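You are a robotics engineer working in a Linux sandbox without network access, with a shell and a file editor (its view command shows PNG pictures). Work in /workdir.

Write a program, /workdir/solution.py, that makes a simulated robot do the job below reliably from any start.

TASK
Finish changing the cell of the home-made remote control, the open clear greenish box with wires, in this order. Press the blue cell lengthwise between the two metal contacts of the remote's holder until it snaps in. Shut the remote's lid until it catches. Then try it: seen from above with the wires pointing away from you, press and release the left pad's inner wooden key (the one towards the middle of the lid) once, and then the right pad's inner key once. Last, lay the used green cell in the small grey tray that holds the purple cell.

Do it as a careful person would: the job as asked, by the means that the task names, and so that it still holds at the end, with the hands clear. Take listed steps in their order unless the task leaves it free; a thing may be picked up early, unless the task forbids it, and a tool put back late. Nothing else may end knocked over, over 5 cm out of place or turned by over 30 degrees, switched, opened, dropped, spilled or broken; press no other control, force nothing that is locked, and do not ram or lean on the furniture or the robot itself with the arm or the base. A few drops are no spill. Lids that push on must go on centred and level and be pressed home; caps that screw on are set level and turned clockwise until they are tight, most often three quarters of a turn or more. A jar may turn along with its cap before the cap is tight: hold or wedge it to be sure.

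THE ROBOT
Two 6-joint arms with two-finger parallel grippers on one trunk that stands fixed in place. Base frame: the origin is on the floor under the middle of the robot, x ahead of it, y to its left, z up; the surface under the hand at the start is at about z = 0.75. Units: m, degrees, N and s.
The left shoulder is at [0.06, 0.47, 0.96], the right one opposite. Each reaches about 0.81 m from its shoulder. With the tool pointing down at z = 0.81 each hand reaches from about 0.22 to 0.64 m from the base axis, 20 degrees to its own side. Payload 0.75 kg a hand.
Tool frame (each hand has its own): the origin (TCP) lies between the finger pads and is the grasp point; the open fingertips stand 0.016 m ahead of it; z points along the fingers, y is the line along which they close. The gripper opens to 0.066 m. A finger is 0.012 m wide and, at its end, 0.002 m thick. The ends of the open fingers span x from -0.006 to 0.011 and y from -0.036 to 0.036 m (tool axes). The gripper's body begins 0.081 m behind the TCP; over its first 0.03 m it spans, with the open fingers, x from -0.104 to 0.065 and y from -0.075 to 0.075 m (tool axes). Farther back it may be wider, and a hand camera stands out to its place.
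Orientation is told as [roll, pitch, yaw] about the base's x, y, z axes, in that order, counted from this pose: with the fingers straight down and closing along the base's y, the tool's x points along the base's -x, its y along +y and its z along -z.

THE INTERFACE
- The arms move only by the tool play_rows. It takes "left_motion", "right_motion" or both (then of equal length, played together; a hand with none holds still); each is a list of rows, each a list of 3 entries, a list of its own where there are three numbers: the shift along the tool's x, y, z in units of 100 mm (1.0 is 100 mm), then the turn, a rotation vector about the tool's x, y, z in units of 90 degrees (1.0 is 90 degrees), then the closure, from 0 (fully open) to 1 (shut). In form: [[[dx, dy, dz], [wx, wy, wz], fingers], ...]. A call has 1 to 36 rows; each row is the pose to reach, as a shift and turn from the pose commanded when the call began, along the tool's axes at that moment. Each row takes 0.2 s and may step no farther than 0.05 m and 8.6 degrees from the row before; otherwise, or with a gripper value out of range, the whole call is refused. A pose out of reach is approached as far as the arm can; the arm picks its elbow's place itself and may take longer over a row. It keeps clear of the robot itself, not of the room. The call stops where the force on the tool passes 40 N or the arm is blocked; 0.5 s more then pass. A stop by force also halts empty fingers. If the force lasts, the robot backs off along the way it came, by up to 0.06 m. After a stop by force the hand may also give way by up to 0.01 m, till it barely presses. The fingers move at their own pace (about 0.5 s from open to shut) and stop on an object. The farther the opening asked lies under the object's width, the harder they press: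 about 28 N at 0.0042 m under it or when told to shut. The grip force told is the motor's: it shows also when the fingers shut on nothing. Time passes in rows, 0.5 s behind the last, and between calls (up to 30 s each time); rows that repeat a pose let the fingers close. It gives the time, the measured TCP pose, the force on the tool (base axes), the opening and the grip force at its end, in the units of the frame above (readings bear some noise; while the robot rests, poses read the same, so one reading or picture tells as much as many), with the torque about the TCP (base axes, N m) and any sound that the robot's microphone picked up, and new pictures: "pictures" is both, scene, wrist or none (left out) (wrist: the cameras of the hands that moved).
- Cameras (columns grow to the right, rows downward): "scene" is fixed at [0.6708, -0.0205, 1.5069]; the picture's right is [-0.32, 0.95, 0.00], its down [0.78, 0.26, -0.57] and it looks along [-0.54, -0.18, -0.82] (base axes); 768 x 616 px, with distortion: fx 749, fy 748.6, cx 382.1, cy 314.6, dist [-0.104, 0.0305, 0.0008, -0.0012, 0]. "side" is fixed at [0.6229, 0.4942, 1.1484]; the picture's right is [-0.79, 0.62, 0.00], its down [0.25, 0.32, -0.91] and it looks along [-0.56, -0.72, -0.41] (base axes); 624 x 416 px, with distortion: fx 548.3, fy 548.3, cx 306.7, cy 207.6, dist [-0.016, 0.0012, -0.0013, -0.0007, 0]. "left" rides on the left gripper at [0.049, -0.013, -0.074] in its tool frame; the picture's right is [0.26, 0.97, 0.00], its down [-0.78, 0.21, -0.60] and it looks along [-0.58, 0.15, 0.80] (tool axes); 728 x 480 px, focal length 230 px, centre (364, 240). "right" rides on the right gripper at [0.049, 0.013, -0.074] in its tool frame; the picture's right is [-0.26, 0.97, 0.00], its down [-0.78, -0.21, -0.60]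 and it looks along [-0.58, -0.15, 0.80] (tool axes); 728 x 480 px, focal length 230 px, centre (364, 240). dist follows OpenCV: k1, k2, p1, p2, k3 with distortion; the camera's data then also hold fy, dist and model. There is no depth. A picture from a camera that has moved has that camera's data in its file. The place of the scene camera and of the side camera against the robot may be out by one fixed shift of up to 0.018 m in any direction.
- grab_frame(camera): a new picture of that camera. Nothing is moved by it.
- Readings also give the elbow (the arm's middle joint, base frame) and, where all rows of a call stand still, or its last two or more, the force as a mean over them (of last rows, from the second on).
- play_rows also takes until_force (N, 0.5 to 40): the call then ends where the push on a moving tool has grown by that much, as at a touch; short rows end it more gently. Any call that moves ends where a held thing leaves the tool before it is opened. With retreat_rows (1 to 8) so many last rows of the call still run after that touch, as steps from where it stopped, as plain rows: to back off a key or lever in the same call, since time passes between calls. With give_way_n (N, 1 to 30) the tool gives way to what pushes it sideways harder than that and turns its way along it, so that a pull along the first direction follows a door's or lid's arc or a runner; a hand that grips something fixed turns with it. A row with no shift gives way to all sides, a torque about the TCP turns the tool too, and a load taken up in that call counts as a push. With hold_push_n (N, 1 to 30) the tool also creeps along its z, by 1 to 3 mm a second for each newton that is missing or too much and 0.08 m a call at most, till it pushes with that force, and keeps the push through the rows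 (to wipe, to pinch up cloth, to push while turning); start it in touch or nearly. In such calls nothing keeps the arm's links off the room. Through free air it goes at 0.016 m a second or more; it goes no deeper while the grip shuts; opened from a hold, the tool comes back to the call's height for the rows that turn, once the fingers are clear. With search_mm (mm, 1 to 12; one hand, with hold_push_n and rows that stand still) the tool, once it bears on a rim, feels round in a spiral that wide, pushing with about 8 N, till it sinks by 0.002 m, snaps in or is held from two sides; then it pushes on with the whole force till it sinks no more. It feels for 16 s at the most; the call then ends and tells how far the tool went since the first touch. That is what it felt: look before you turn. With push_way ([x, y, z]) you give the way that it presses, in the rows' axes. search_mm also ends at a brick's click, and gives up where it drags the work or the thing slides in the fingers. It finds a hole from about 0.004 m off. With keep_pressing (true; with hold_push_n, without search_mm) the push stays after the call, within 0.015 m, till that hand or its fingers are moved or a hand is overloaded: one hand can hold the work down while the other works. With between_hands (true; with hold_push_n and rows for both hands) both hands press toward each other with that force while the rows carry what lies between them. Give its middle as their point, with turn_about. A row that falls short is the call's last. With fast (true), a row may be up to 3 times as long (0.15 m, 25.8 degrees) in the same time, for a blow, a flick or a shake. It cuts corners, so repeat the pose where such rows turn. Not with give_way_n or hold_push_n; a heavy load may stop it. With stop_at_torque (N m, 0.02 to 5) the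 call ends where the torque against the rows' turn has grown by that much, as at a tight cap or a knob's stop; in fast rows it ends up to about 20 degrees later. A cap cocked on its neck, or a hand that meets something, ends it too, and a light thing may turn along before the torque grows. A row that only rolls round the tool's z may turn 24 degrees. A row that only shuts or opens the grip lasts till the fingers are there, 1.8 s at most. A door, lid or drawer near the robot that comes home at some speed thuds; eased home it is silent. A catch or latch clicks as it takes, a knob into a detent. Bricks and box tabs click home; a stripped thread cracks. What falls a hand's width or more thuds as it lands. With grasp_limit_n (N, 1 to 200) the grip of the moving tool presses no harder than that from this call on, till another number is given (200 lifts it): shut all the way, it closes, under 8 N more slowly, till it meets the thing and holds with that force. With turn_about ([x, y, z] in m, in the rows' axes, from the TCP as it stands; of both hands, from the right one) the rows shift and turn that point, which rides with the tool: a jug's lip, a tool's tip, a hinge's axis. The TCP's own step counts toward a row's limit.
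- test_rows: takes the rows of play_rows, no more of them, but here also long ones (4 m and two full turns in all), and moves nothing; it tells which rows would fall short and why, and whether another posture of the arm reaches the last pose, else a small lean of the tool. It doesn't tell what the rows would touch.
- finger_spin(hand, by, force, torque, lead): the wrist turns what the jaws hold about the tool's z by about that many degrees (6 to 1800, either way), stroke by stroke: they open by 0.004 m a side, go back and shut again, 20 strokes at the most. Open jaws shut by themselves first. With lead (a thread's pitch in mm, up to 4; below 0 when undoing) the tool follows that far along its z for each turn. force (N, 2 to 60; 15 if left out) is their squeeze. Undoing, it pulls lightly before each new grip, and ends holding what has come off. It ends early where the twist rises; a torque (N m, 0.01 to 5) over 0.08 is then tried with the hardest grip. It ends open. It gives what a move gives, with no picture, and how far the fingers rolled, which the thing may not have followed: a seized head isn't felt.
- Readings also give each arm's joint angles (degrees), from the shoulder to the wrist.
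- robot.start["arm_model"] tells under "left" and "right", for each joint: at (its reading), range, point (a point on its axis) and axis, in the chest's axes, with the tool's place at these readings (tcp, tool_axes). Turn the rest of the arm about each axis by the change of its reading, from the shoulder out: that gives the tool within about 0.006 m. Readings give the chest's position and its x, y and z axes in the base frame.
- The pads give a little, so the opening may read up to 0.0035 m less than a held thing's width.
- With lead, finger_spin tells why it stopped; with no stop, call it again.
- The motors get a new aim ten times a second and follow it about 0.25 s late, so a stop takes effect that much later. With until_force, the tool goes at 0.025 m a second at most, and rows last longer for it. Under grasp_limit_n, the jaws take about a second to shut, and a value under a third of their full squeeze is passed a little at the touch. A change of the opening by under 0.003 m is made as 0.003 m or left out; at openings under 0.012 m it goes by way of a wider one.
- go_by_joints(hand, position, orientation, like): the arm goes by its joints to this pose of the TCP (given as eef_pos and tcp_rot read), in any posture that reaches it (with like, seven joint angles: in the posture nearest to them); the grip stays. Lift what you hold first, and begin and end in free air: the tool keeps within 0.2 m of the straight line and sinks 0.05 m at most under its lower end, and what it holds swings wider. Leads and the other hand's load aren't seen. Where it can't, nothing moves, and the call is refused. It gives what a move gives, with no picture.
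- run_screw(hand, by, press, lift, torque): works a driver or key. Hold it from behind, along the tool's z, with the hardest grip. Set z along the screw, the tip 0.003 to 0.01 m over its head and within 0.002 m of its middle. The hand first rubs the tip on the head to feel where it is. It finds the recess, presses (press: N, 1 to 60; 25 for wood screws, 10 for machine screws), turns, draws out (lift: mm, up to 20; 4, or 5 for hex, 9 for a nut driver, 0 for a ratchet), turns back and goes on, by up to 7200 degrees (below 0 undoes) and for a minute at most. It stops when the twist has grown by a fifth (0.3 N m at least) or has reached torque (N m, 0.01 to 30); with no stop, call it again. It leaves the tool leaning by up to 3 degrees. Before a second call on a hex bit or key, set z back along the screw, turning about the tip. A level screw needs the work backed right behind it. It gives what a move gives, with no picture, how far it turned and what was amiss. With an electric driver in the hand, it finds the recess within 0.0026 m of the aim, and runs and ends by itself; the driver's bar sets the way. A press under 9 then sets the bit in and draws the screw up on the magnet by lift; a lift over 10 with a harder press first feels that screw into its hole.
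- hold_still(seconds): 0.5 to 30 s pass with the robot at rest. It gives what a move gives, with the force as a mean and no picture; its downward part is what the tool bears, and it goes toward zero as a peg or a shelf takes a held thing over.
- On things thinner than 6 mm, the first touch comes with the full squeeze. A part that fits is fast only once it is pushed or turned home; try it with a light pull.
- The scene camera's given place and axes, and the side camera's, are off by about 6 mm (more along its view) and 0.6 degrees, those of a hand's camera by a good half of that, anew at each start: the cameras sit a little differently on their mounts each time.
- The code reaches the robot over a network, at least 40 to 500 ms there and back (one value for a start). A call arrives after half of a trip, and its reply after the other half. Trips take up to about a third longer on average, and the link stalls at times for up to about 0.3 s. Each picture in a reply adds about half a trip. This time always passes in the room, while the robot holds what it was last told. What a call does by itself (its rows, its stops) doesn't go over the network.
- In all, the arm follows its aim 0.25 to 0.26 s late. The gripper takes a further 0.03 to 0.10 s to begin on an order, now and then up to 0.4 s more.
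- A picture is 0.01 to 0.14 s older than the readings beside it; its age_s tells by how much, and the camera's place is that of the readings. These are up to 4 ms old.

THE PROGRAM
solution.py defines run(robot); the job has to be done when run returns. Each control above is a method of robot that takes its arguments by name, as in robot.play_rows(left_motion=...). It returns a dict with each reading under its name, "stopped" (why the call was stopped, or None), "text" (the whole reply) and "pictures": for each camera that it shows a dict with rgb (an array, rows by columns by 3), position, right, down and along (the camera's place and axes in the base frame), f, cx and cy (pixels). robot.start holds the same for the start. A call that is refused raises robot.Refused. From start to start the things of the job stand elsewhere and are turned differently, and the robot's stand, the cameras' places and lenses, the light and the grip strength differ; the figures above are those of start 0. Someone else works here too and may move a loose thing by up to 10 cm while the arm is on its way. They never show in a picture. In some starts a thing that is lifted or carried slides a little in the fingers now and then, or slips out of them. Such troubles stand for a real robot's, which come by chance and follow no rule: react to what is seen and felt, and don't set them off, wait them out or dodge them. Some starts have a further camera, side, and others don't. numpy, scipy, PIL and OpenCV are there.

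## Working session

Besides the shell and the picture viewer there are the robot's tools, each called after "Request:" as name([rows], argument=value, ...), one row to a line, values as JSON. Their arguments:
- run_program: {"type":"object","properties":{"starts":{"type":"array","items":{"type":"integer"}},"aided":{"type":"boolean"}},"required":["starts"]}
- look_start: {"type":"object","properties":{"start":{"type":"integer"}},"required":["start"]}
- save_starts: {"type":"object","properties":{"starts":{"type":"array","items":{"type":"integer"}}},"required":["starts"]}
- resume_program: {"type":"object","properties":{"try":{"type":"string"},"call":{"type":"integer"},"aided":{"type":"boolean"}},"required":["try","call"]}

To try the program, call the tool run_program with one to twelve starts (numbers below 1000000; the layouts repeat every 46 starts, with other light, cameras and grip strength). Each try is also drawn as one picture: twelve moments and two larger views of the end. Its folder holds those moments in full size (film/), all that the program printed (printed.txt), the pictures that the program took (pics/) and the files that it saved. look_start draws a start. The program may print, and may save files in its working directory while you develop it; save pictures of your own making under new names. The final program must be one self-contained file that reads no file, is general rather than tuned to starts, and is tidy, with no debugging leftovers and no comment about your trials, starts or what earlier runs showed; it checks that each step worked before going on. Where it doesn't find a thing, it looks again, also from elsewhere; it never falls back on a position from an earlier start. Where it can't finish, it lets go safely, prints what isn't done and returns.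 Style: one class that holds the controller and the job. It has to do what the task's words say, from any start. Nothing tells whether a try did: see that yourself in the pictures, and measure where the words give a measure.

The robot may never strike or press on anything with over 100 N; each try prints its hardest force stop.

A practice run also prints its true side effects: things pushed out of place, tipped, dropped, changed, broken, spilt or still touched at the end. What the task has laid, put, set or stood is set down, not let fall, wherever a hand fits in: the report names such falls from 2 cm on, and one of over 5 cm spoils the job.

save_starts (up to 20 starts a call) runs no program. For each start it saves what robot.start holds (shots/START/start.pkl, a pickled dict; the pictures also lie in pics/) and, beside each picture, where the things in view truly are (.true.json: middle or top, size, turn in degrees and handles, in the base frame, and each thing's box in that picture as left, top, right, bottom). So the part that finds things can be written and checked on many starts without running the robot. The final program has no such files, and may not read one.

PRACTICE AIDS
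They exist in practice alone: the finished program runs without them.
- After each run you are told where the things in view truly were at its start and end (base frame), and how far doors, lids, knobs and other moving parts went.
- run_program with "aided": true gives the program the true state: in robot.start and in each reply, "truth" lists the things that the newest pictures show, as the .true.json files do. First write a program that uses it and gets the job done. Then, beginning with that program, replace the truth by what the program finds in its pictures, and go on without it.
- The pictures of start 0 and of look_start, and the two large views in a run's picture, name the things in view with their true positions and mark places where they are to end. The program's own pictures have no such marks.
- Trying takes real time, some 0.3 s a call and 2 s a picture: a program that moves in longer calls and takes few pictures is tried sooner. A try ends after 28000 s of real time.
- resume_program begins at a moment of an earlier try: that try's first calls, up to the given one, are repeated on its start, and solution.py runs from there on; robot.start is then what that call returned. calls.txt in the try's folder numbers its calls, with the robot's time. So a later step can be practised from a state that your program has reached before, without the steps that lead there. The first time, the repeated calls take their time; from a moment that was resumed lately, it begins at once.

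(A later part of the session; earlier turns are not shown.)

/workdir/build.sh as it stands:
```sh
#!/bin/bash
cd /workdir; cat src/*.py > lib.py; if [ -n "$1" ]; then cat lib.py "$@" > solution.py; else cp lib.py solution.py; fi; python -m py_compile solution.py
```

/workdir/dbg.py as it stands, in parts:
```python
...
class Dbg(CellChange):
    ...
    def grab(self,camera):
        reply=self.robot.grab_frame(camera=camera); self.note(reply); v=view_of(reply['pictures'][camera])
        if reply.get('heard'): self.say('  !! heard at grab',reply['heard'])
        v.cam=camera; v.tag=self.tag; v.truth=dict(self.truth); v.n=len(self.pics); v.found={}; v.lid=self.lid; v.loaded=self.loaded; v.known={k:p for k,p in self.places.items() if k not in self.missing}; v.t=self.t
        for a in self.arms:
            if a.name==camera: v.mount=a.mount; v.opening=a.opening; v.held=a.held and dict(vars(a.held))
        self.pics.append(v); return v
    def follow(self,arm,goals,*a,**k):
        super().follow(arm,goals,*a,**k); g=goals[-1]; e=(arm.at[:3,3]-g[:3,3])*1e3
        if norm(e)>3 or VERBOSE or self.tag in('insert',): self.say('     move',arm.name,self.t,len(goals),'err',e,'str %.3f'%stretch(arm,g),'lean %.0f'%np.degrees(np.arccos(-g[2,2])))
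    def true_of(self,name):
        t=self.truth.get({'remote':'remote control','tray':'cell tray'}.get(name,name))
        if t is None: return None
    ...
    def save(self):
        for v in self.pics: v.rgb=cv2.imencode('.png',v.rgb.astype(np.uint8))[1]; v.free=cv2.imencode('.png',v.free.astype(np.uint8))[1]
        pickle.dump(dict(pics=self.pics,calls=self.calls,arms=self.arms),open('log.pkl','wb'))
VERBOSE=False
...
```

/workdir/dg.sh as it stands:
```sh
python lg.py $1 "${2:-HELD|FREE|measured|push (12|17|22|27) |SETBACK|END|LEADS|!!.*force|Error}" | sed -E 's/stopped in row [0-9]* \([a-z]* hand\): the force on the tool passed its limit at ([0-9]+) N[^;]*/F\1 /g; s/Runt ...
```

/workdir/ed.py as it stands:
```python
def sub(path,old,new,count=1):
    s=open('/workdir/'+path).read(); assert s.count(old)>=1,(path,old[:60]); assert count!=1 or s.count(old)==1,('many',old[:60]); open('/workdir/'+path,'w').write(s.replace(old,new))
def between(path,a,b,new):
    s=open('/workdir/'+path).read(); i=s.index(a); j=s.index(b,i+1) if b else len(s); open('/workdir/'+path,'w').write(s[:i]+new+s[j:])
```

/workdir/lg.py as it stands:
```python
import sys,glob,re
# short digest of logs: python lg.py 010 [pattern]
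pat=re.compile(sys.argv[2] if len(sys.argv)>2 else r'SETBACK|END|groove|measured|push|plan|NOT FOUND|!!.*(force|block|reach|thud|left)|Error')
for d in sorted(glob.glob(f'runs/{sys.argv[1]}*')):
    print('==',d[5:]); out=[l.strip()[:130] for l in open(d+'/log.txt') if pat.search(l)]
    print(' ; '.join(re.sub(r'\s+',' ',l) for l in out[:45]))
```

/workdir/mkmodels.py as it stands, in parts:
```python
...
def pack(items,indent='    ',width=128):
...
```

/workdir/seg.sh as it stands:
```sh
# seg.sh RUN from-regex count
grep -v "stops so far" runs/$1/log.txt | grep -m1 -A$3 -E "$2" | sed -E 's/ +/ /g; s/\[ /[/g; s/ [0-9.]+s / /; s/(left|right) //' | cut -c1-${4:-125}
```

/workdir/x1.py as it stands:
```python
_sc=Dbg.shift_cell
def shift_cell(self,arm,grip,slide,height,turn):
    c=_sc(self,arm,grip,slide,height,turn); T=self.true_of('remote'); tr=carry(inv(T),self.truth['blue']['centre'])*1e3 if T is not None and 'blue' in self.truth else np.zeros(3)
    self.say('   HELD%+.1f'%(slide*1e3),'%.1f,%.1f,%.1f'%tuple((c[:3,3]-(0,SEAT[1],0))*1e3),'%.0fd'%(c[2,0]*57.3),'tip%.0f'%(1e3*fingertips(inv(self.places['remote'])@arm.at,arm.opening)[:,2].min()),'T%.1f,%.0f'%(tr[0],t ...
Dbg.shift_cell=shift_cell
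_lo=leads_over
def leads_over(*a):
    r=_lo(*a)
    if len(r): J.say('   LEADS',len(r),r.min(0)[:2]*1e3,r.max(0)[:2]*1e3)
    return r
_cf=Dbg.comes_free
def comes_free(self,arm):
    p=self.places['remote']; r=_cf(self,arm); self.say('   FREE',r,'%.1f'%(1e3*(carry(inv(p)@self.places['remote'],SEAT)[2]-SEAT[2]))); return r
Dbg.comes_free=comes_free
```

```bash
cd /workdir; ./seg.sh 023_start8 "inspect green" 26 160; echo; ./seg.sh 023_start1 "^ *insert" 32 160
```

```text
inspect green t=223/1062
 survey green t=223/1062
 move 234.8 22 err [-0.4 0.6 4.9] str 0.566 lean 0
 55 scene green [0.89] at[283.5 -42. 756.4] vs true[3.5 7. -0.6]
 56 green [0.91] d[-0.7 -8.8 1.5] tip[-25. 7.1 94.8]
pick green t=241/1071
 plan total 0.0 here 0.0 side -1.0 off 0 pitch 0 roll 0
 move 247.3 17 err [-2.2 1.1 2. ] str 0.566 lean 0
 57 green [1.0] d[-0.9 2.8 0.5] tip[3.7 -0.2 94.6]
 move 256.1 7 err [-0. -3.1 1.6] str 0.941 lean 0
 58 green [0.0] NOT FOUND
SETBACK 256.1 RuntimeError('the green cell is not where it was')
recover t=256/1080
 move 259.3 5 err [-0.3 2.6 -9.6] str 0.948 lean 2
inspect tray t=259/1081
 move 263.8 8 err [1.8 2.4 2.1] str 0.842 lean 0
 59 tray [0.83, 0.72] d[-1.5 2. -2. ] tip[-15.9 6.8 104.4]
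inspect green t=264/1084
 survey green t=264/1084
 move 269.5 15 err [-0.8 0.8 6.3] str 0.566 lean 0
 60 scene green [0.93] at[240.9 21. 757.1] vs true[3.9 7. 0.1]
 61 green [0.99] d[-2.6 -7.9 -2. ] tip[-21.7 5.6 100.3]
pick green t=275/1091
 plan total 0.7 here 0.6 side 1.0 off -1 pitch -8 roll -10
 move 280.0 11 err [-1.8 -0.8 4.5] str 0.566 lean 0
 62 green [0.96] d[0.1 0.5 -5.6] tip[6.8 16.3 96.9]
 63 green [0.88] d[-0.2 0.9 3.3] tip[0.5 9. 41.5]

insert t=67/48
 lower remote t=67/48
 move 68.2 1 err [-1.3 1. -5.6] str 0.909 lean 28
 move 70.5 6 err [1.7 2.8 -3.4] str 0.908 lean 29
 move 76.5 6 err [-0.4 2.9 -2.4] str 0.877 lean 37
 move 79.2 6 err [-3. 0.3 -0.8] str 0.880 lean 39
 move 81.0 2 err [-1.2 -0.2 -3.1] str 0.883 lean 39
 18 remote [0.84] d[-3.2 -3.6 -0.8] tip[-0.9 1.8 36. ] cell[-3.8 2.2 39.2] [1.5 15.6] true[-2.7 3.1 39. ] lid 120 rc [603 100] -55
 19 remote [0.82] d[0.8 -0.1 0.9] tip[3.2 -21.1 28.2] cell[0.5 -20.6 31.3] [0.5 14.6] true[1.5 -20.6 31. ] lid 120 rc [603 100] -55
 20 remote [0.81] d[-0. 0.3 -0.1] tip[4.3 -23. 19.9] cell[1.7 -22.5 23. ] [-0.1 12.2] true[2.5 -22.5 23. ] lid 120 rc [603 100] -55
 21 remote [0.8] d[0.1 -0.2 0. ] tip[6.4 -23.2 17.2] cell[3.9 -22.7 20.1] [-0.1 12.3] true[3.9 -22.3 20. ] lid 120 rc [603 100] -55
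 move 88.7 3 err [-1.2 -0.9 -2.4] str 0.896 lean 34
 22 remote [0.8] d[-1.2 -0.3 -0.1] tip[1.7 -23.8 13.7] cell[-0.8 -23.2 17.1] [-1.1 10.9] true[-0.7 -23. 16. ] lid 120 rc [602 100] -54
 HELD-3.5 -0.6,-1.1,16.6 11d tip10 T-0.7,16
 move 90.8 3 err [0.8 -2.2 0.4] str 0.896 lean 32
 23 remote [0.8] d[-2.2 1.8 -0.3] tip[1.1 -23.8 12.7] cell[-1.3 -23.3 15.8] [-0.9 9.6] true[-0.2 -23. 15. ] lid 121 rc [599 102] -55
 HELD-3.5 -1.2,-1.1,15.7 9d tip9 T-0.2,15
 move 92.9 3 err [-0.3 0.6 -1.3] str 0.932 lean 24
 24 remote [0.78] d[-2.2 3.4 0.3] tip[1.1 -23.6 12.8] cell[-0.6 -23.1 16.4] [0.6 -0.2] true[-0.3 -22.5 16. ] lid 121 rc [596 104] -57
 HELD-2.5 -0.7,-1.0,16.2 0d tip10 T-0.3,16
 move 95.0 3 err [-0.5 -0.6 -2.5] str 0.932 lean 24
 25 remote [0.78] d[-3.3 2.8 -0.1] tip[1.7 -22.9 12. ] cell[0. -22.5 15.5] [1.7 -1.2] true[0.1 -22.5 15. ] lid 122 rc [593 107] -58
 HELD-2.5 -0.0,-0.3,15.3 -1d tip9 T0.1,15
 move 97.1 3 err [0. 0.3 -1.4] str 0.933 lean 23
 26 remote [0.79] d[-2.1 2.2 -0. ] tip[1.3 -22.5 13.3] cell[-0.3 -22.1 16.7] [2.6 -1.7] true[-0.4 -22. 16. ] lid 122 rc [591 109] -59
 HELD-2.5 -0.4,0.1,16.6 -1d tip10 T-0.4,16
 leave_in_remote t=97/86
 27 remote [0.81] d[0.2 0.4 -4.8] tip[-4. -21.4 24.6] lid 125 rc [591 109] -60
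 FREE True 0.2
 28 remote [0.8] d[1.4 0.7 1. ] tip[-32.6 -22.9 47.5] lid 125 rc [591 109] -60
 28 blue [1.0] d[1.2 0.8 0. ] tip[-32.5 0.8 32. ]
 cell_in [-0.2 -22.6 15.5] [57.2 2.7 -0. ] true [0. -22. 15.] 23
 29 remote [0.82] d[-1.2 0.2 -1.7] tip[-34. 27.5 43.9] lid 125 rc [591 109] -60
```

Request:
run_program(starts=[20,21,22,23,24,26,27,28,29,9,25,32], aided=true)

```text
start 20: the program ran to its end; ended at 337 s after 206 calls; force stops 0; side effects: none; picture: runs/024_start20/film.png
truly, at the start (base frame, m): remote control middle [0.496, 0.079, 0.76], turned 180.0 degrees; remote control lid middle [0.497, 0.14, 0.792], turned to 120.2 degrees (shut 0.0, open 125.0); left pad inner key middle [0.515, 0.148, 0.795], slid to -0.0 (shut 0.0, open 0.002); right pad inner key middle [0.474, 0.149, 0.797], slid to -0.0 (shut 0.0, open 0.002); lithium cell middle [0.248, 0.058, 0.757], turned 126.0 degrees; cell tray top [0.34, 0.15, 0.753], turned -90.0 degrees; lithium cell middle [0.3, -0.12, 0.757], turned -90.0 degrees; near gear motor middle [0.405, 0.033, 0.755], turned 20.0 degrees; blue and red wire middle [0.444, -0.064, 0.753]; green and black wire middle [0.445, -0.065, 0.753]; near gear motor flag middle [0.398, 0.054, 0.755], turned to 0.0 degrees (shut 0.0, open 360.0); right pad forward key middle [0.462, 0.156, 0.809], slid to -0.0 (shut 0.0, open 0.002); near small motor middle [0.426, 0.037, 0.758], turned 2.0 degrees; near small motor flag middle [0.425, 0.042, 0.758], turned to -0.0 degrees (shut 0.0, open 360.0); blue and red wire middle [0.462, -0.033, 0.753]; green and black wire middle [0.462, -0.03, 0.754]
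truly, at the end (base frame, m): remote control middle [0.49, 0.062, 0.76], turned -178.0 degrees; remote control lid middle [0.491, 0.064, 0.77], turned to -0.0 degrees (shut 0.0, open 125.0); left pad inner key middle [0.509, 0.058, 0.775], slid to -0.0 (shut 0.0, open 0.002); right pad inner key middle [0.468, 0.054, 0.775], slid to -0.0 (shut 0.0, open 0.002); lithium cell middle [0.34, 0.147, 0.761], turned 89.0 degrees; cell tray top [0.337, 0.151, 0.753], turned -90.0 degrees; spare motor middle [0.39, -0.46, 0.758], turned -110.0 degrees; spare motor middle [0.385, -0.36, 0.758], turned -30.0 degrees; craft stick offcut middle [0.375, 0.352, 0.751], turned 10.0 degrees; solder coil middle [0.44, -0.39, 0.754], turned -90.0 degrees; cardboard plate middle [0.45, 0.44, 0.751], turned -86.0 degrees; craft stick offcut middle [0.375, 0.55, 0.751], turned -18.0 degrees; wire snippet middle [0.41, -0.33, 0.751], turned -70.0 degrees; craft stick middle [0.44, 0.316, 0.751], turned -82.0 degrees; craft stick middle [0.454, 0.289, 0.751], turned -87.0 degrees; craft stick middle [0.447, 0.262, 0.751], turned -80.0 degrees
truly, parts that move: remote control lid turns from 0 (shut) to 125 (open) degrees: 120.2 at the start, -0 to 122.1 on the way, -0 at the end; left pad inner key slides from 0 (shut) to 2 (open) mm: -0 at the start, -0 to -0 on the way, -0 at the end; right pad inner key slides from 0 (shut) to 2 (open) mm: -0 at the start, -0 to -0 on the way, -0 at the end; near gear motor flag turns from 0 (shut) to 360 (open) degrees: 0 at the start, 0 to 0 on the way, 0 at the end; right pad forward key slides from 0 (shut) to 2 (open) mm: -0 at the start, -0 to -0 on the way, -0 at the end; near small motor flag turns from 0 (shut) to 360 (open) degrees: -0 at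 the start, -0 to 51511.5 on the way, 51511.5 at the end; test button slides from 0 (shut) to 2 (open) mm: -0 at the start, -0 to -0 on the way, -0 at the end; right pad outer key slides from 0 (shut) to 2 (open) mm: -0 at the start, -0 to -0 on the way, -0 at the end
Setback: the green cell has moved.
The job is done.

start 21: the program ran to its end; ended at 357 s after 199 calls; force stops 0; side effects: none; picture: runs/024_start21/film.png
truly, at the start (base frame, m): remote control middle [0.509, 0.022, 0.76], turned 173.0 degrees; remote control lid middle [0.517, 0.083, 0.792], turned to 120.2 degrees (shut 0.0, open 125.0); left pad inner key middle [0.536, 0.088, 0.795], slid to -0.0 (shut 0.0, open 0.002); right pad inner key middle [0.496, 0.094, 0.797], slid to -0.0 (shut 0.0, open 0.002); lithium cell middle [0.334, 0.005, 0.757], turned 83.0 degrees; cell tray top [0.39, 0.1, 0.753], turned -90.0 degrees; right pad forward key middle [0.484, 0.102, 0.809], slid to -0.0 (shut 0.0, open 0.002); right pad outer key middle [0.471, 0.097, 0.796], slid to -0.0 (shut 0.0, open 0.002); lithium cell middle [0.414, 0.1, 0.761], turned -89.0 degrees; right pad reverse key middle [0.483, 0.088, 0.785], slid to -0.0 (shut 0.0, open 0.002); cell tray middle [0.39, 0.1, 0.757], turned -90.0 degrees; craft stick middle [0.49, 0.185, 0.751], turned -87.0 degrees; left pad forward key middle [0.55, 0.093, 0.808], slid to -0.0 (shut 0.0, open 0.002); craft stick middle [0.497, 0.212, 0.751], turned -80.0 degrees; craft stick middle [0.504, 0.239, 0.751], turned -87.0 degrees; craft stick offcut middle [0.425, 0.302, 0.751], turned 10.0 degrees
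truly, at the end (base frame, m): remote control middle [0.498, 0.021, 0.76], turned 175.0 degrees; remote control lid middle [0.499, 0.022, 0.77], turned to -0.0 degrees (shut 0.0, open 125.0); left pad inner key middle [0.516, 0.014, 0.775], slid to -0.0 (shut 0.0, open 0.002); right pad inner key middle [0.475, 0.016, 0.775], slid to -0.0 (shut 0.0, open 0.002); lithium cell middle [0.389, 0.099, 0.761], turned -91.0 degrees; cell tray top [0.39, 0.1, 0.753], turned -90.0 degrees; spare motor middle [0.435, -0.41, 0.758], turned -30.0 degrees; spare motor shaft middle [0.444, -0.394, 0.758], turned to -0.0 degrees (shut 0.0, open 360.0); craft stick offcut middle [0.425, 0.5, 0.751], turned -18.0 degrees; spare motor middle [0.44, -0.51, 0.758], turned -110.0 degrees; craft stick offcut middle [0.425, 0.302, 0.751], turned 10.0 degrees; wire snippet middle [0.46, -0.38, 0.751], turned -70.0 degrees; solder coil middle [0.49, -0.44, 0.754], turned -90.0 degrees; cardboard plate middle [0.5, 0.39, 0.751], turned -86.0 degrees; craft stick middle [0.49, 0.266, 0.751], turned -82.0 degrees; cardboard plate middle [0.5, 0.57, 0.751], turned -97.0 degrees
truly, parts that move: remote control lid turns from 0 (shut) to 125 (open) degrees: 120.2 at the start, -0 to 122.3 on the way, -0 at the end; left pad inner key slides from 0 (shut) to 2 (open) mm: -0 at the start, -0 to -0 on the way, -0 at the end; right pad inner key slides from 0 (shut) to 2 (open) mm: -0 at the start, -0 to -0 on the way, -0 at the end; right pad forward key slides from 0 (shut) to 2 (open) mm: -0 at the start, -0 to -0 on the way, -0 at the end; right pad outer key slides from 0 (shut) to 2 (open) mm: -0 at the start, -0 to -0 on the way, -0 at the end; right pad reverse key slides from 0 (shut)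 to 2 (open) mm: -0 at the start, -0 to -0 on the way, -0 at the end; left pad forward key slides from 0 (shut) to 2 (open) mm: -0 at the start, -0 to -0 on the way, -0 at the end; spare motor shaft turns from 0 (shut) to 360 (open) degrees: -0 at the start, -0 to -0 on the way, -0 at the end
The job is done.

start 22: the simulator could not run this start; take another

start 23: the simulator could not run this start; take another

start 24: the program ran to its end; ended at 309 s after 175 calls; force stops 0; side effects: none; picture: runs/024_start24/film.png
truly, at the start (base frame, m): remote control middle [0.404, -0.068, 0.76], turned -155.0 degrees; remote control lid middle [0.379, -0.013, 0.792], turned to 120.2 degrees (shut 0.0, open 125.0); left pad inner key middle [0.391, 0.002, 0.795], slid to -0.0 (shut 0.0, open 0.002); right pad inner key middle [0.354, -0.015, 0.797], slid to -0.0 (shut 0.0, open 0.002); lithium cell middle [0.293, 0.006, 0.757], turned 28.0 degrees; cell tray top [0.39, 0.1, 0.753], turned -90.0 degrees; lithium cell middle [0.35, -0.17, 0.757], turned -90.0 degrees; far gear motor middle [0.418, -0.173, 0.755], turned 15.0 degrees; far gear motor flag middle [0.412, -0.152, 0.755], turned to -0.0 degrees (shut 0.0, open 360.0); far small motor middle [0.432, -0.157, 0.758], turned 24.0 degrees; far small motor flag middle [0.43, -0.152, 0.758], turned to -0.0 degrees (shut 0.0, open 360.0); blue and red wire middle [0.418, -0.22, 0.753]; green and black wire middle [0.42, -0.22, 0.753]; left pad forward key middle [0.401, 0.014, 0.808], slid to -0.0 (shut 0.0, open 0.002); right pad forward key middle [0.34, -0.014, 0.809], slid to -0.0 (shut 0.0, open 0.002); right pad outer key middle [0.332, -0.025, 0.796], slid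 to -0.0 (shut 0.0, open 0.002)
truly, at the end (base frame, m): remote control middle [0.4, -0.065, 0.76], turned -152.0 degrees; remote control lid middle [0.4, -0.064, 0.77], turned to -0.0 degrees (shut 0.0, open 125.0); left pad inner key middle [0.418, -0.061, 0.775], slid to -0.0 (shut 0.0, open 0.002); right pad inner key middle [0.383, -0.081, 0.775], slid to -0.0 (shut 0.0, open 0.002); lithium cell middle [0.389, 0.098, 0.761], turned -90.0 degrees; cell tray top [0.39, 0.1, 0.753], turned -90.0 degrees; spare motor middle [0.435, -0.41, 0.758], turned -30.0 degrees; craft stick offcut middle [0.425, 0.5, 0.751], turned -18.0 degrees; spare motor middle [0.44, -0.51, 0.758], turned -110.0 degrees; craft stick offcut middle [0.425, 0.302, 0.751], turned 10.0 degrees; solder coil middle [0.49, -0.44, 0.754], turned -90.0 degrees; cardboard plate middle [0.5, 0.39, 0.751], turned -86.0 degrees; blue and red wire middle [0.419, -0.218, 0.753]; green and black wire middle [0.421, -0.218, 0.753]; craft stick middle [0.49, 0.266, 0.751], turned -82.0 degrees; cardboard plate middle [0.5, 0.57, 0.751], turned -97.0 degrees
truly, parts that move: remote control lid turns from 0 (shut) to 125 (open) degrees: 120.2 at the start, -0 to 121.5 on the way, -0 at the end; left pad inner key slides from 0 (shut) to 2 (open) mm: -0 at the start, -0 to -0 on the way, -0 at the end; right pad inner key slides from 0 (shut) to 2 (open) mm: -0 at the start, -0 to -0 on the way, -0 at the end; far gear motor flag turns from 0 (shut) to 360 (open) degrees: -0 at the start, -0 to -0 on the way, -0 at the end; far small motor flag turns from 0 (shut) to 360 (open) degrees: -0 at the start, -0 to 53715.9 on the way, 53715.9 at the end; left pad forward key slides from 0 (shut) to 2 (open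) mm: -0 at the start, -0 to -0 on the way, -0 at the end; right pad forward key slides from 0 (shut) to 2 (open) mm: -0 at the start, -0 to -0 on the way, -0 at the end; right pad outer key slides from 0 (shut) to 2 (open) mm: -0 at the start, -0 to -0 on the way, -0 at the end
The job is done.

start 26: the program ran to its end; ended at 352 s after 172 calls; force stops 0; side effects: none; picture: runs/024_start26/film.png
truly, at the start (base frame, m): remote control middle [0.43, -0.091, 0.76], turned -75.0 degrees; remote control lid middle [0.371, -0.106, 0.792], turned to 120.2 degrees (shut 0.0, open 125.0); left pad inner key middle [0.359, -0.091, 0.795], slid to -0.0 (shut 0.0, open 0.002); right pad inner key middle [0.368, -0.131, 0.797], slid to -0.0 (shut 0.0, open 0.002); lithium cell middle [0.303, 0.047, 0.757], turned 63.0 degrees; cell tray top [0.39, 0.1, 0.753], turned -90.0 degrees; right pad forward key middle [0.365, -0.145, 0.809], slid to -0.0 (shut 0.0, open 0.002); lithium cell middle [0.414, 0.1, 0.761], turned -89.0 degrees; cell tray middle [0.39, 0.1, 0.757], turned -90.0 degrees; right pad outer key middle [0.375, -0.154, 0.796], slid to -0.0 (shut 0.0, open 0.002); right pad reverse key middle [0.378, -0.14, 0.785], slid to -0.0 (shut 0.0, open 0.002); left pad outer key middle [0.351, -0.064, 0.797], slid to -0.0 (shut 0.0, open 0.002); left pad forward key middle [0.348, -0.08, 0.808], slid to -0.0 (shut 0.0, open 0.002); lithium cell middle [0.35, -0.17, 0.757], turned -90.0 degrees; left pad reverse key middle [0.361, -0.076, 0.785], slid to -0.0 (shut 0.0, open 0.002); craft stick middle [0.49, 0.185, 0.751], turned -87.0 degrees
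truly, at the end (base frame, m): remote control middle [0.432, -0.096, 0.76], turned -74.0 degrees; remote control lid middle [0.431, -0.096, 0.77], turned to -0.0 degrees (shut 0.0, open 125.0); left pad inner key middle [0.432, -0.077, 0.775], slid to -0.0 (shut 0.0, open 0.002); right pad inner key middle [0.445, -0.115, 0.775], slid to -0.0 (shut 0.0, open 0.002); lithium cell middle [0.388, 0.099, 0.761], turned -90.0 degrees; cell tray top [0.39, 0.1, 0.753], turned -90.0 degrees; spare motor middle [0.435, -0.41, 0.758], turned -30.0 degrees; wire snippet middle [0.415, -0.469, 0.751], turned -20.0 degrees; spare motor shaft middle [0.444, -0.394, 0.758], turned to -0.0 degrees (shut 0.0, open 360.0); craft stick offcut middle [0.425, 0.5, 0.751], turned -18.0 degrees; spare motor middle [0.44, -0.51, 0.758], turned -110.0 degrees; craft stick offcut middle [0.425, 0.302, 0.751], turned 10.0 degrees; wire snippet middle [0.46, -0.38, 0.751], turned -70.0 degrees; solder coil middle [0.49, -0.44, 0.754], turned -90.0 degrees; cardboard plate middle [0.5, 0.39, 0.751], turned -86.0 degrees; craft stick middle [0.49, 0.266, 0.751], turned -82.0 degrees
truly, parts that move: remote control lid turns from 0 (shut) to 125 (open) degrees: 120.2 at the start, -0 to 121.9 on the way, -0 at the end; left pad inner key slides from 0 (shut) to 2 (open) mm: -0 at the start, -0 to -0 on the way, -0 at the end; right pad inner key slides from 0 (shut) to 2 (open) mm: -0 at the start, -0 to -0 on the way, -0 at the end; right pad forward key slides from 0 (shut) to 2 (open) mm: -0 at the start, -0 to -0 on the way, -0 at the end; right pad outer key slides from 0 (shut) to 2 (open) mm: -0 at the start, -0 to -0 on the way, -0 at the end; right pad reverse key slides from 0 (shut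) to 2 (open) mm: -0 at the start, -0 to -0 on the way, -0 at the end; left pad outer key slides from 0 (shut) to 2 (open) mm: -0 at the start, -0 to -0 on the way, -0 at the end; left pad forward key slides from 0 (shut) to 2 (open) mm: -0 at the start, -0 to -0 on the way, -0 at the end
The job is done.

start 27: the program ran to its end; ended at 370 s after 225 calls; force stops 0; side effects: none; picture: runs/024_start27/film.png
truly, at the start (base frame, m): remote control middle [0.519, 0.062, 0.76], turned -80.0 degrees; remote control lid middle [0.459, 0.052, 0.792], turned to 120.2 degrees (shut 0.0, open 125.0); left pad inner key middle [0.448, 0.068, 0.795], slid to -0.0 (shut 0.0, open 0.002); right pad inner key middle [0.454, 0.028, 0.797], slid to -0.0 (shut 0.0, open 0.002); lithium cell middle [0.304, 0.046, 0.757], turned 173.0 degrees; cell tray top [0.39, 0.1, 0.753], turned -90.0 degrees; lithium cell middle [0.35, -0.17, 0.757], turned -90.0 degrees; left pad forward key middle [0.439, 0.08, 0.808], slid to -0.0 (shut 0.0, open 0.002); left pad outer key middle [0.442, 0.096, 0.797], slid to -0.0 (shut 0.0, open 0.002); left pad reverse key middle [0.452, 0.083, 0.785], slid to -0.0 (shut 0.0, open 0.002); lithium cell middle [0.414, 0.1, 0.761], turned -89.0 degrees; cell tray middle [0.39, 0.1, 0.757], turned -90.0 degrees; right pad forward key middle [0.45, 0.015, 0.809], slid to -0.0 (shut 0.0, open 0.002); right pad outer key middle [0.459, 0.004, 0.796], slid to -0.0 (shut 0.0, open 0.002); craft stick middle [0.49, 0.185, 0.751], turned -87.0 degrees; craft stick middle [0.497, 0.212, 0.751], turned -80.0 degrees
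truly, at the end (base frame, m): remote control middle [0.527, 0.078, 0.76], turned -81.0 degrees; remote control lid middle [0.525, 0.079, 0.77], turned to -0.0 degrees (shut 0.0, open 125.0); left pad inner key middle [0.529, 0.097, 0.775], slid to -0.0 (shut 0.0, open 0.002); right pad inner key middle [0.537, 0.057, 0.775], slid to -0.0 (shut 0.0, open 0.002); lithium cell middle [0.386, 0.104, 0.761], turned 90.0 degrees; cell tray top [0.39, 0.1, 0.753], turned -90.0 degrees; spare motor middle [0.435, -0.41, 0.758], turned -30.0 degrees; craft stick offcut middle [0.425, 0.5, 0.751], turned -18.0 degrees; spare motor middle [0.44, -0.51, 0.758], turned -110.0 degrees; craft stick offcut middle [0.425, 0.302, 0.751], turned 10.0 degrees; solder coil middle [0.49, -0.44, 0.754], turned -90.0 degrees; cardboard plate middle [0.5, 0.39, 0.751], turned -86.0 degrees; craft stick middle [0.49, 0.266, 0.751], turned -82.0 degrees; cardboard plate middle [0.5, 0.57, 0.751], turned -97.0 degrees; craft stick middle [0.504, 0.239, 0.751], turned -87.0 degrees; brass tip cleaner middle [0.575, -0.415, 0.761], turned -90.0 degrees
truly, parts that move: remote control lid turns from 0 (shut) to 125 (open) degrees: 120.2 at the start, -0 to 124.8 on the way, -0 at the end; left pad inner key slides from 0 (shut) to 2 (open) mm: -0 at the start, -0 to -0 on the way, -0 at the end; right pad inner key slides from 0 (shut) to 2 (open) mm: -0 at the start, -0 to -0 on the way, -0 at the end; left pad forward key slides from 0 (shut) to 2 (open) mm: -0 at the start, -0 to -0 on the way, -0 at the end; left pad outer key slides from 0 (shut) to 2 (open) mm: -0 at the start, -0 to -0 on the way, -0 at the end; left pad reverse key slides from 0 (shut) to 2 (open) mm: -0 at the start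, -0 to -0 on the way, -0 at the end; right pad forward key slides from 0 (shut) to 2 (open) mm: -0 at the start, -0 to -0 on the way, -0 at the end; right pad outer key slides from 0 (shut) to 2 (open) mm: -0 at the start, -0 to -0 on the way, -0 at the end
The job is done.

start 28: the simulator could not run this start; take another

start 29: the program ran to its end; ended at 421 s after 234 calls; force stops 0; side effects: none; picture: runs/024_start29/film.png
truly, at the start (base frame, m): remote control middle [0.57, 0.032, 0.76], turned -38.0 degrees; remote control lid middle [0.532, -0.016, 0.792], turned to 120.2 degrees (shut 0.0, open 125.0); left pad inner key middle [0.513, -0.011, 0.795], slid to -0.0 (shut 0.0, open 0.002); right pad inner key middle [0.545, -0.037, 0.797], slid to -0.0 (shut 0.0, open 0.002); lithium cell middle [0.303, 0.083, 0.757], turned 120.0 degrees; cell tray top [0.39, 0.1, 0.753], turned -90.0 degrees; lithium cell middle [0.414, 0.1, 0.761], turned -89.0 degrees; cell tray middle [0.39, 0.1, 0.757], turned -90.0 degrees; craft stick middle [0.49, 0.185, 0.751], turned -87.0 degrees; craft stick middle [0.497, 0.212, 0.751], turned -80.0 degrees; craft stick offcut middle [0.425, 0.302, 0.751], turned 10.0 degrees; craft stick middle [0.504, 0.239, 0.751], turned -87.0 degrees; craft stick middle [0.49, 0.266, 0.751], turned -82.0 degrees; left pad outer key middle [0.491, 0.005, 0.797], slid to -0.0 (shut 0.0, open 0.002); left pad forward key middle [0.498, -0.009, 0.808], slid to -0.0 (shut 0.0, open 0.002); left pad reverse key middle [0.506, 0.002, 0.785], slid to -0.0 (shut 0.0, open 0.002)
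truly, at the end (base frame, m): remote control middle [0.561, 0.049, 0.761], turned -45.0 degrees; remote control lid middle [0.559, 0.049, 0.771], turned to -0.0 degrees (shut 0.0, open 125.0); left pad inner key middle [0.551, 0.066, 0.776], slid to -0.0 (shut 0.0, open 0.002); right pad inner key middle [0.581, 0.039, 0.777], slid to -0.0 (shut 0.0, open 0.002); lithium cell middle [0.391, 0.102, 0.761], turned 90.0 degrees; cell tray top [0.39, 0.1, 0.753], turned -90.0 degrees; spare motor middle [0.435, -0.41, 0.758], turned -30.0 degrees; craft stick offcut middle [0.425, 0.5, 0.751], turned -18.0 degrees; spare motor middle [0.44, -0.51, 0.758], turned -110.0 degrees; craft stick offcut middle [0.425, 0.302, 0.751], turned 10.0 degrees; solder coil middle [0.49, -0.44, 0.754], turned -90.0 degrees; cardboard plate middle [0.5, 0.39, 0.751], turned -86.0 degrees; craft stick middle [0.49, 0.266, 0.751], turned -82.0 degrees; cardboard plate middle [0.5, 0.57, 0.751], turned -97.0 degrees; brass tip cleaner middle [0.575, -0.415, 0.761], turned -90.0 degrees; craft stick middle [0.504, 0.239, 0.751], turned -87.0 degrees
truly, parts that move: remote control lid turns from 0 (shut) to 125 (open) degrees: 120.2 at the start, -0 to 124.8 on the way, -0 at the end; left pad inner key slides from 0 (shut) to 2 (open) mm: -0 at the start, -0 to 1.5 on the way, -0 at the end; right pad inner key slides from 0 (shut) to 2 (open) mm: -0 at the start, -0 to -0 on the way, -0 at the end; left pad outer key slides from 0 (shut) to 2 (open) mm: -0 at the start, -0 to -0 on the way, -0 at the end; left pad forward key slides from 0 (shut) to 2 (open) mm: -0 at the start, -0 to -0 on the way, -0 at the end; left pad reverse key slides from 0 (shut) to 2 (open) mm: -0 at the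 start, -0 to -0 on the way, -0 at the end; test button slides from 0 (shut) to 2 (open) mm: -0 at the start, -0 to -0 on the way, -0 at the end; far small motor flag turns from 0 (shut) to 360 (open) degrees: -0 at the start, -0 to -0 on the way, -0 at the end
The job is done.

start 9: the simulator could not run this start; take another

start 25: the program ran to its end; ended at 314 s after 187 calls; force stops 0; side effects: none; picture: runs/024_start25/film.png
truly, at the start (base frame, m): remote control middle [0.565, 0.044, 0.76], turned -57.0 degrees; remote control lid middle [0.513, 0.012, 0.792], turned to 120.2 degrees (shut 0.0, open 125.0); left pad inner key middle [0.497, 0.022, 0.795], slid to -0.0 (shut 0.0, open 0.002); right pad inner key middle [0.519, -0.012, 0.797], slid to -0.0 (shut 0.0, open 0.002); lithium cell middle [0.296, 0.055, 0.757], turned 142.0 degrees; cell tray top [0.39, 0.1, 0.753], turned -90.0 degrees; lithium cell middle [0.414, 0.1, 0.761], turned -89.0 degrees; cell tray middle [0.39, 0.1, 0.757], turned -90.0 degrees; left pad outer key middle [0.482, 0.045, 0.797], slid to -0.0 (shut 0.0, open 0.002); left pad forward key middle [0.484, 0.03, 0.808], slid to -0.0 (shut 0.0, open 0.002); craft stick offcut middle [0.425, 0.302, 0.751], turned 10.0 degrees; craft stick middle [0.49, 0.185, 0.751], turned -87.0 degrees; craft stick middle [0.497, 0.212, 0.751], turned -80.0 degrees; craft stick middle [0.49, 0.266, 0.751], turned -82.0 degrees; craft stick middle [0.504, 0.239, 0.751], turned -87.0 degrees; left pad reverse key middle [0.495, 0.038, 0.785], slid to -0.0 (shut 0.0, open 0.002)
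truly, at the end (base frame, m): remote control middle [0.557, 0.053, 0.76], turned -57.0 degrees; remote control lid middle [0.555, 0.053, 0.77], turned to -0.0 degrees (shut 0.0, open 125.0); left pad inner key middle [0.551, 0.071, 0.775], slid to -0.0 (shut 0.0, open 0.002); right pad inner key middle [0.575, 0.038, 0.775], slid to -0.0 (shut 0.0, open 0.002); lithium cell middle [0.389, 0.099, 0.761], turned 90.0 degrees; cell tray top [0.391, 0.096, 0.753], turned -90.0 degrees; spare motor middle [0.435, -0.41, 0.758], turned -30.0 degrees; wire snippet middle [0.415, -0.469, 0.751], turned -20.0 degrees; craft stick offcut middle [0.425, 0.5, 0.751], turned -18.0 degrees; spare motor middle [0.44, -0.51, 0.758], turned -110.0 degrees; craft stick offcut middle [0.425, 0.302, 0.751], turned 10.0 degrees; wire snippet middle [0.46, -0.38, 0.751], turned -70.0 degrees; solder coil middle [0.49, -0.44, 0.754], turned -90.0 degrees; cardboard plate middle [0.5, 0.39, 0.751], turned -86.0 degrees; craft stick middle [0.49, 0.266, 0.751], turned -82.0 degrees; cardboard plate middle [0.5, 0.57, 0.751], turned -97.0 degrees
truly, parts that move: remote control lid turns from 0 (shut) to 125 (open) degrees: 120.2 at the start, -0 to 123 on the way, -0 at the end; left pad inner key slides from 0 (shut) to 2 (open) mm: -0 at the start, -0 to -0 on the way, -0 at the end; right pad inner key slides from 0 (shut) to 2 (open) mm: -0 at the start, -0 to -0 on the way, -0 at the end; left pad outer key slides from 0 (shut) to 2 (open) mm: -0 at the start, -0 to -0 on the way, -0 at the end; left pad forward key slides from 0 (shut) to 2 (open) mm: -0 at the start, -0 to -0 on the way, -0 at the end; left pad reverse key slides from 0 (shut) to 2 (open) mm: -0 at the start,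 -0 to -0 on the way, -0 at the end; right pad forward key slides from 0 (shut) to 2 (open) mm: -0 at the start, -0 to -0 on the way, -0 at the end; right pad outer key slides from 0 (shut) to 2 (open) mm: -0 at the start, -0 to -0 on the way, -0 at the end
The job is done.

start 32: the simulator could not run this start; take another
```

```bash
cd /workdir; for s in 22 23 28 9 32 20 21; do echo -n "$s: "; grep -oE "t=[0-9]+/[0-9]+" runs/024_start$s/log.txt | tail -8 | tr '\n' ' ' | sed 's/t=//g' | cut -c1-330; ls -l --time-style=full-iso runs/024_start$s/log.txt | cut -c30-70; tail -2 runs/024_start$s/log.txt | cut -c1-160; cat runs/024_start$s/printed.txt | tail -3; done; ./dg.sh 024 "measured|push (12|17|22|27) |SETBACK|END|LEADS|FREE False|!!.*force|Error"; dmesg 2>/dev/null | tail -5
```

```text
22: 88/81 100/91 100/91 120/124 133/949 144/961 149/965 173/994 
 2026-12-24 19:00:58.213450608 +0000 runs
   42 right remote [0.75] 0.1s d[-0.2 -0.7  0.1] tip[  3.6 -70.8  46.3] lid 125 rc [397  31] 34
swing_lid right t=173/994
23: 132/121 136/123 152/949 167/972 179/985 179/985 191/997 191/997 
 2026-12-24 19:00:57.389450578 +0000 runs
try_key right t=191/997
 press left 8 t=191/997
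28: 61/52 66/56 86/69 86/69 111/106 119/115 133/126 137/130 
 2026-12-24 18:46:32.261418958 +0000 runs
     move left 138.8 3 err [ 1.6 -0.9  2.8] str 0.899 lean 10
   44 left remote [0.74] 0.4s d[1.6 0.6 0.3] tip[  1.2 -74.6 109. ] lid 123 rc [593 104] -123
9: 139/145 153/160 164/170 167/173 187/1009 204/1032 219/1048 219/1048 
 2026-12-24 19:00:57.369450577 +0000 runs
     move right 222.5 1 err [0.8 0.9 3.6] str 0.956 lean 8
   55 right remote [0.82] 0.1s d[ 0.3 -0.1 -0.6] tip[-15.    3.2  69.6] lid -0 rc [483 -11] 92
32: 89/92 92/95 110/116 125/138 136/150 136/150 145/161 145/161 
 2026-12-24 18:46:36.421419110 +0000 runs
try_key right t=145/161
 press right 8 t=145/161
20: 249/1047 257/1463 290/1464 292/1466 296/1469 310/1480 319/1489 330/1497 
4 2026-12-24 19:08:27.865467042 +0000 run
     move left 337.1 15 err [ 0.9 -0.5  6.2] str 0.566 lean 0
END 337.1 1500 80
Setback: the green cell has moved.
The job is done.
21: 233/1031 233/1031 252/1045 252/1045 265/1462 315/1476 341/1499 349/1504 
 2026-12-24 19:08:35.693467328 +0000 runs
     move left 357.0 21 err [-0.3 -1.   6.8] str 0.566 lean 0
END 357.0 1508 77
The job is done.
== 024_start20
M1.0[-0.8 -23.1 14.7] [57.2 -0.2 2.6] ; push 12 'snap' L2 ; SETBACK 256.9 ('the green cell has moved') ; END 337.1 1500 80
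== 024_start21
M0.96[-0.4 -22.7 15. ] [57.3 -0.3 0.1] ; push 12 'snap' L13 ; END 357.0 1508 77
== 024_start22
LEADS 7 [35.7 -3.8] [47.3 32. ] ; M0.98[-0.5 -22.5 14.4] [57.3 -2.1 1. ] ; push 12 'snap' L26
== 024_start23
M0.98[-0.6 -21.9 14.4] [57.2 -1.4 2.9] ; push 12 'snap' L3
== 024_start24
M0.98[0.2 -22.7 14.1] [57.1 0.7 -4.5] ; push 12 '' L0 ; M0.99[-0.1 -22.3 9.9] [57.2 -0.4 3.3] ; push 17 'snap' L1 ; END 309.0 1476 70
== 024_start25
M0.83[-0.7 -22.4 13.4] [57.3 -0.1 1.5] ; push 12 'snap' L23 ; END 314.2 1493 72
== 024_start26
M1.0[0.3 -22.1 13.7] [57.3 0.1 -0.8] ; push 12 'snap' L4 ; END 351.3 1488 70
== 024_start27
FREE False -0.0 ; M1.0[0.2 -22.6 14.4] [57.3 -0.4 -2.2] ; push 12 '' L3 ; M1.0[0.2 -22.2 9.8] [57.2 1.1 2.5] ; push 17 'snap' L7 ; END 369.9 1530 89
== 024_start28
M1.0[-0.8 -22.2 14. ] [57.2 -1.2 2.8] ; push 12 'snap' L15
== 024_start29
M0.84[-0.7 -22.3 14.3] [57.3 1. 2.1] ; push 12 'snap' L29 ; !! 170.5 stopped in row 27 (left hand): the held thing left the tool; the commanded pose is now the measured one {'heard': 'click, ; !! 185.9 stopped in row 2 (left hand): the held thing left the tool; the commanded pose is now the measured one {'stopped in row 2 ; !! 188.9 stopped in row 5 (left hand): the held thing left the tool; the commanded pose is now the measured one {'stopped in row 5 ; END 421.1 1620 80
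== 024_start32
M1.0[-0.1 -22.7 13.8] [57.3 0.4 -0.9] ; push 12 'snap' L1
== 024_start9
LEADS 64 [-48.7 -34. ] [-48.7 30. ] ; M1.0[0. -22.9 14.5] [57.1 1.9 -4.3] ; push 12 '' L17 ; M0.96[-0. -22.3 10.4] [57.2 0.3 3.3] ; push 17 'snap' L22
```

```bash
cd /workdir; python - <<'EOF'
from ed import *
sub('dbg.py',"        self.pics.append(v); return v","        self.pics.append(v)\n        if len(self.pics)>3: self.pack(len(self.pics)-4)\n        return v\n    def pack(self,n):\n        v=self.pics[n]\n        if v.rgb.ndim==3: self.pics[n]=SimpleNamespace(**{**vars(v),'rgb':cv2.imencode('.png',v.rgb.astype(np.uint8))[1],'free':cv2.imencode('.png',v.free.astype(np.uint8))[1]})")
sub('dbg.py',"        for v in self.pics: v.rgb=cv2.imencode('.png',v.rgb.astype(np.uint8))[1]; v.free=cv2.imencode('.png',v.free.astype(np.uint8))[1]\n","        for n in range(len(self.pics)): self.pack(n)\n")
EOF
./build.sh dbg.py x1.py; ./seg.sh 024_start29 "^ *raise_lid" 48 330
```

```text
raise_lid t=145/130
 !! 146.3 None {'hand out of reach, approached as far as the arm can': 'row 3 (row 3: joint 6 at its end (1 is at the shoulder); short by 0.006 m and 2.0 degrees)'}
 move 147.2 3 err [6.2 3. -4.9] str 0.963 lean 22
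 40 remote [0.83] d[-0.6 2.3 -0.9] tip[-13.1 -54.6 102.6] lid 122 rc [564 38] -40
 41 remote [0.77] d[-0. 0.7 -0.3] tip[-5.3 -67.9 76.8] lid 122 rc [564 38] -40
 !! 150.5 None {'hand out of reach, approached as far as the arm can': 'row 3 (row 3: joint 6 at its end (1 is at the shoulder); short by 0.007 m and 1.0 degrees)'}
 move 151.3 5 err [-1.2 6.2 11.2] str 0.953 lean 27
 42 remote [0.73] d[-0.1 0.4 0.2] tip[0. -69.7 56.2] lid 122 rc [564 38] -40
 !! 154.5 None {'hand out of reach, approached as far as the arm can': 'row 1 (row 1: joint 6 at its end (1 is at the shoulder); short by 0.008 m and 2.0 degrees)'}
 move 155.4 1 err [-0.9 -6.9 -7.4] str 0.942 lean 24
 43 remote [0.79] d[0.1 -0.3 -0.6] tip[-19.4 -63.3 98.8] lid 122 rc [564 38] -40
 44 remote [0.77] d[-0. 0.1 -0.1] tip[-5.9 -66.9 76.6] lid 122 rc [564 38] -40
 !! 158.7 None {'hand out of reach, approached as far as the arm can': 'row 4 (row 4: joint 6 at its end (1 is at the shoulder); short by 0.007 m and 1.0 degrees)'}
 move 159.6 5 err [2. 6.9 7.1] str 0.956 lean 27
 45 remote [0.72] d[0.4 0.1 0.4] tip[2.6 -66.9 51.8] lid 122 rc [564 38] -40
 !! 161.0 None {'hand out of reach, approached as far as the arm can': 'row 3 (row 3: joint 6 at its end (1 is at the shoulder); short by 0.001 m and 3.0 degrees)'}
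 move 161.9 5 err [-0.9 3.7 -0.9] str 0.947 lean 28
 46 remote [0.7] d[-0.1 0.2 -0.2] tip[1.7 -69.9 44.9] lid 122 rc [564 38] -40
 !! 163.2 None {'hand out of reach, approached as far as the arm can': 'row 2 (row 2: joint 6 at its end (1 is at the shoulder); short by 0.002 m and 3.0 degrees)'}
 move 164.1 1 err [-2.4 4. -7.3] str 0.945 lean 28
 !! 170.5 stopped in row 27 (hand): the held thing left the tool; the commanded pose is now the measured one {'heard': 'click, click, click, click', 'stopped in row 27 (left hand)': 'the held thing left the tool; the commanded pose is now the measured one'}
 !! 181.3 None {'heard': 'click'}
 !! 183.7 None {'hand out of reach, approached as far as the arm can': 'row 5 (row 5: joint 6 at its end (1 is at the shoulder); short by 0.001 m and 3.0 degrees)'}
 move 184.7 57 err [1. -0.5 2.9] str 0.944 lean 28
 !! 185.9 stopped in row 2 (hand): the held thing left the tool; the commanded pose is now the measured one {'stopped in row 2 (left hand)': 'the held thing left the tool; the commanded pose is now the measured one'}
 move 186.9 2 err [-3. -5. 0.1] str 0.943 lean 28
 !! 188.9 stopped in row 5 (hand): the held thing left the tool; the commanded pose is now the measured one {'stopped in row 5 (left hand)': 'the held thing left the tool; the commanded pose is now the measured one'}
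 move 189.9 4 err [-3. -5.6 0.4] str 0.943 lean 28
 !! 191.7 None {'heard': 'click, click, click'}
 !! 194.3 None {'heard': 'click, click, click'}
 move 227.7 5 err [-2.4 -0.1 -9.9] str 0.911 lean 28
swing_lid t=228/1435
 47 remote [0.82] d[6.6 1.2 3.5] tip[-26.4 -30.2 90.5] lid 82 rc [569 40] -44
 move 242.5 56 err [1. 3.1 -2.9] str 0.961 lean 25
 !! 247.1 None {'hand out of reach, approached as far as the arm can': 'row 9 (row 9: joint 6 at its end (1 is at the shoulder); short by 0.007 m and 1.0 degrees)'}
 move 248.1 14 err [-24.4 -20.1 -18.2] str 0.960 lean 23
 48 remote [0.59] d[-1. 0.4 -2.4] tip[-1.4 -65. 56. ] lid 82 rc [569 40] -44
 !! 254.6 None {'heard': 'click'}
 !! 262.6 None {'hand out of reach, approached as far as the arm can': 'row 5 (row 5: joint 6 at its end (1 is at the shoulder); short by 0.002 m and 4.0 degrees)'}
 move 263.6 65 err [-18.6 -12.3 -11. ] str 0.961 lean 22
 49 remote [0.41, 0.56] d[-4.7 8.6 3. ] tip[4.1 -18. 52.8] lid 57 rc [564 48] -45
 !! 279.6 None {'hand out of reach, approached as far as the arm can': 'row 6 (row 6: joint 6 at its end (1 is at the shoulder); short by 0.005 m and 2.0 degrees)'}
 move 280.6 65 err [-16.2 -9.1 -0.9] str 0.961 lean 22
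 50 remote [0.51, 0.62] d[1. -0.1 5.7] tip[-4.1 -1.2 34.9] lid 28 rc [563 48] -45
press 10 t=281/1495
 move 283.9 3 err [-0.4 1.7 -6.8] str 0.946 lean 21
 !! 285.5 None {'hand out of reach, approached as far as the arm can': 'row 3 (row 3: joint 6 at its end (1 is at the shoulder); short by 0.019 m and 2.0 degrees)'}
 move 286.5 2 err [-19.7 -1.1 -11.1] str 0.962 lean 25
 51 remote [0.49, 0.63] d[-2.3 1.1 3.6] tip[-5.8 14.2 48.3] lid 26 rc [561 49] -45
```

```bash
cd /workdir; ./seg.sh 024_start27 "^ *insert" 32 150; grep -c . runs/024_start29/calls.txt; sed -n 1,3p runs/024_start29/calls.txt | cut -c1-200
```

```text
insert t=89/69
 lower remote t=89/69
 move 99.3 5 err [-2.7 0.4 -4.8] str 0.884 lean 24
 26 remote [0.86] d[-2.8 -4. -1.9] tip[-2.1 -4. 32.6] cell[-4.2 -4.3 37.8] [1.2 16.3] true[-4.6 -3.2 38. ] lid 120 rc [519 62] -80
 27 remote [0.81] d[0.7 0.8 0.5] tip[5. -24.3 27.6] cell[3.4 -24.4 33.1] [-0.2 12. ] true[2.9 -23.9 34. ] lid 120 rc [519 62] -80
 28 remote [0.8] d[0.2 -0.4 -0.1] tip[4.5 -23.8 20. ] cell[2.6 -23.8 25.7] [-0.3 13.5] true[2.1 -22.7 26. ] lid 120 rc [519 62] -80
 29 remote [0.78] d[0.1 -0.1 0.1] tip[6.2 -24.8 16.3] cell[4.4 -24.8 22.1] [-0.2 12.6] true[3.9 -24. 22. ] lid 120 rc [519 62] -80
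 30 remote [0.78] d[0.1 -0. 0.1] tip[7.2 -25. 14.9] cell[5.5 -25. 20.9] [-0.1 11.9] true[4.9 -24.2 21. ] lid 120 rc [519 62] -80
 31 remote [0.79] d[-0.3 0. -0.2] tip[7.1 -23.9 15.2] cell[5.5 -23.7 21.3] [-0.3 11.2] true[5. -23.2 21. ] lid 120 rc [519 62] -80
 move 107.8 3 err [1.8 2.9 -1.8] str 0.906 lean 18
 32 remote [0.79] d[0.2 0.1 0.1] tip[1.3 -22.8 13.3] cell[-0.3 -22.7 18.8] [-0.2 10.8] true[-0.9 -22.2 19. ] lid 120 rc [519 62] -80
 HELD-3.5 -0.2,-0.4,19.4 10d tip12 T-0.9,19
 move 109.4 3 err [1.2 -0. -1.8] str 0.906 lean 17
 33 remote [0.79] d[-1.2 2.8 -0.2] tip[1.3 -22.6 13. ] cell[-0.3 -22.5 18.6] [0.1 10.3] true[0.1 -22.4 19. ] lid 120 rc [518 65] -80
 HELD-3.5 -0.1,-0.2,19.0 9d tip11 T0.1,19
 move 110.7 2 err [-1.8 1.2 -0.9] str 0.938 lean 9
 34 remote [0.73] d[-0.1 3.5 1.4] tip[0.1 -26.3 10.8] cell[-0.6 -26.4 16.7] [0.2 0.5] true[-1.4 -25.1 17. ] lid 121 rc [516 67] -80
 HELD-2.5 -0.4,-3.9,17.0 1d tip10 T-1.4,17
 move 112.3 3 err [0.7 -0.5 -2.5] str 0.937 lean 9
 35 remote [0.74] d[0.1 1.2 -0.2] tip[0.1 -25.4 10.9] cell[-0.6 -25.4 16.8] [0.6 1. ] true[0. -25.3 17. ] lid 121 rc [517 69] -81
 HELD-2.5 -0.4,-2.9,17.1 1d tip10 T0.0,17
 move 113.9 3 err [-0.3 1.4 -1.9] str 0.938 lean 9
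 36 remote [0.74] d[-0.8 3.2 -0. ] tip[0.1 -25.6 10.9] cell[-0.5 -25.6 16.8] [1.1 0.1] true[-0.9 -25.2 17. ] lid 121 rc [516 72] -81
 HELD-2.5 -0.3,-3.0,17.1 0d tip10 T-0.9,17
 leave_in_remote t=114/110
 move 117.9 4 err [-2.4 1.6 -7.8] str 0.937 lean 9
 37 remote [0.71] d[-4.8 3.6 -1. ] tip[0.2 -23.5 9.8] lid 121 rc [512 75] -82
 move 119.5 2 err [3.6 1. 0.8] str 0.938 lean 9
 FREE False -0.0
 move 126.1 4 err [-0.4 0.3 -3.3] str 0.936 lean 9
 38 remote [0.79] d[0.9 5.3 -5.1] tip[-1.3 -22.1 22. ] lid 124 rc [517 77] -80
 FREE True -0.1
 39 remote [0.85] d[1.4 1.7 0.7] tip[-24.2 -20.6 49.3] lid 124 rc [517 77] -80
234
1 0.8 s go_by_joints
2 3.7 s play_rows
3 4.9 s play_rows
```

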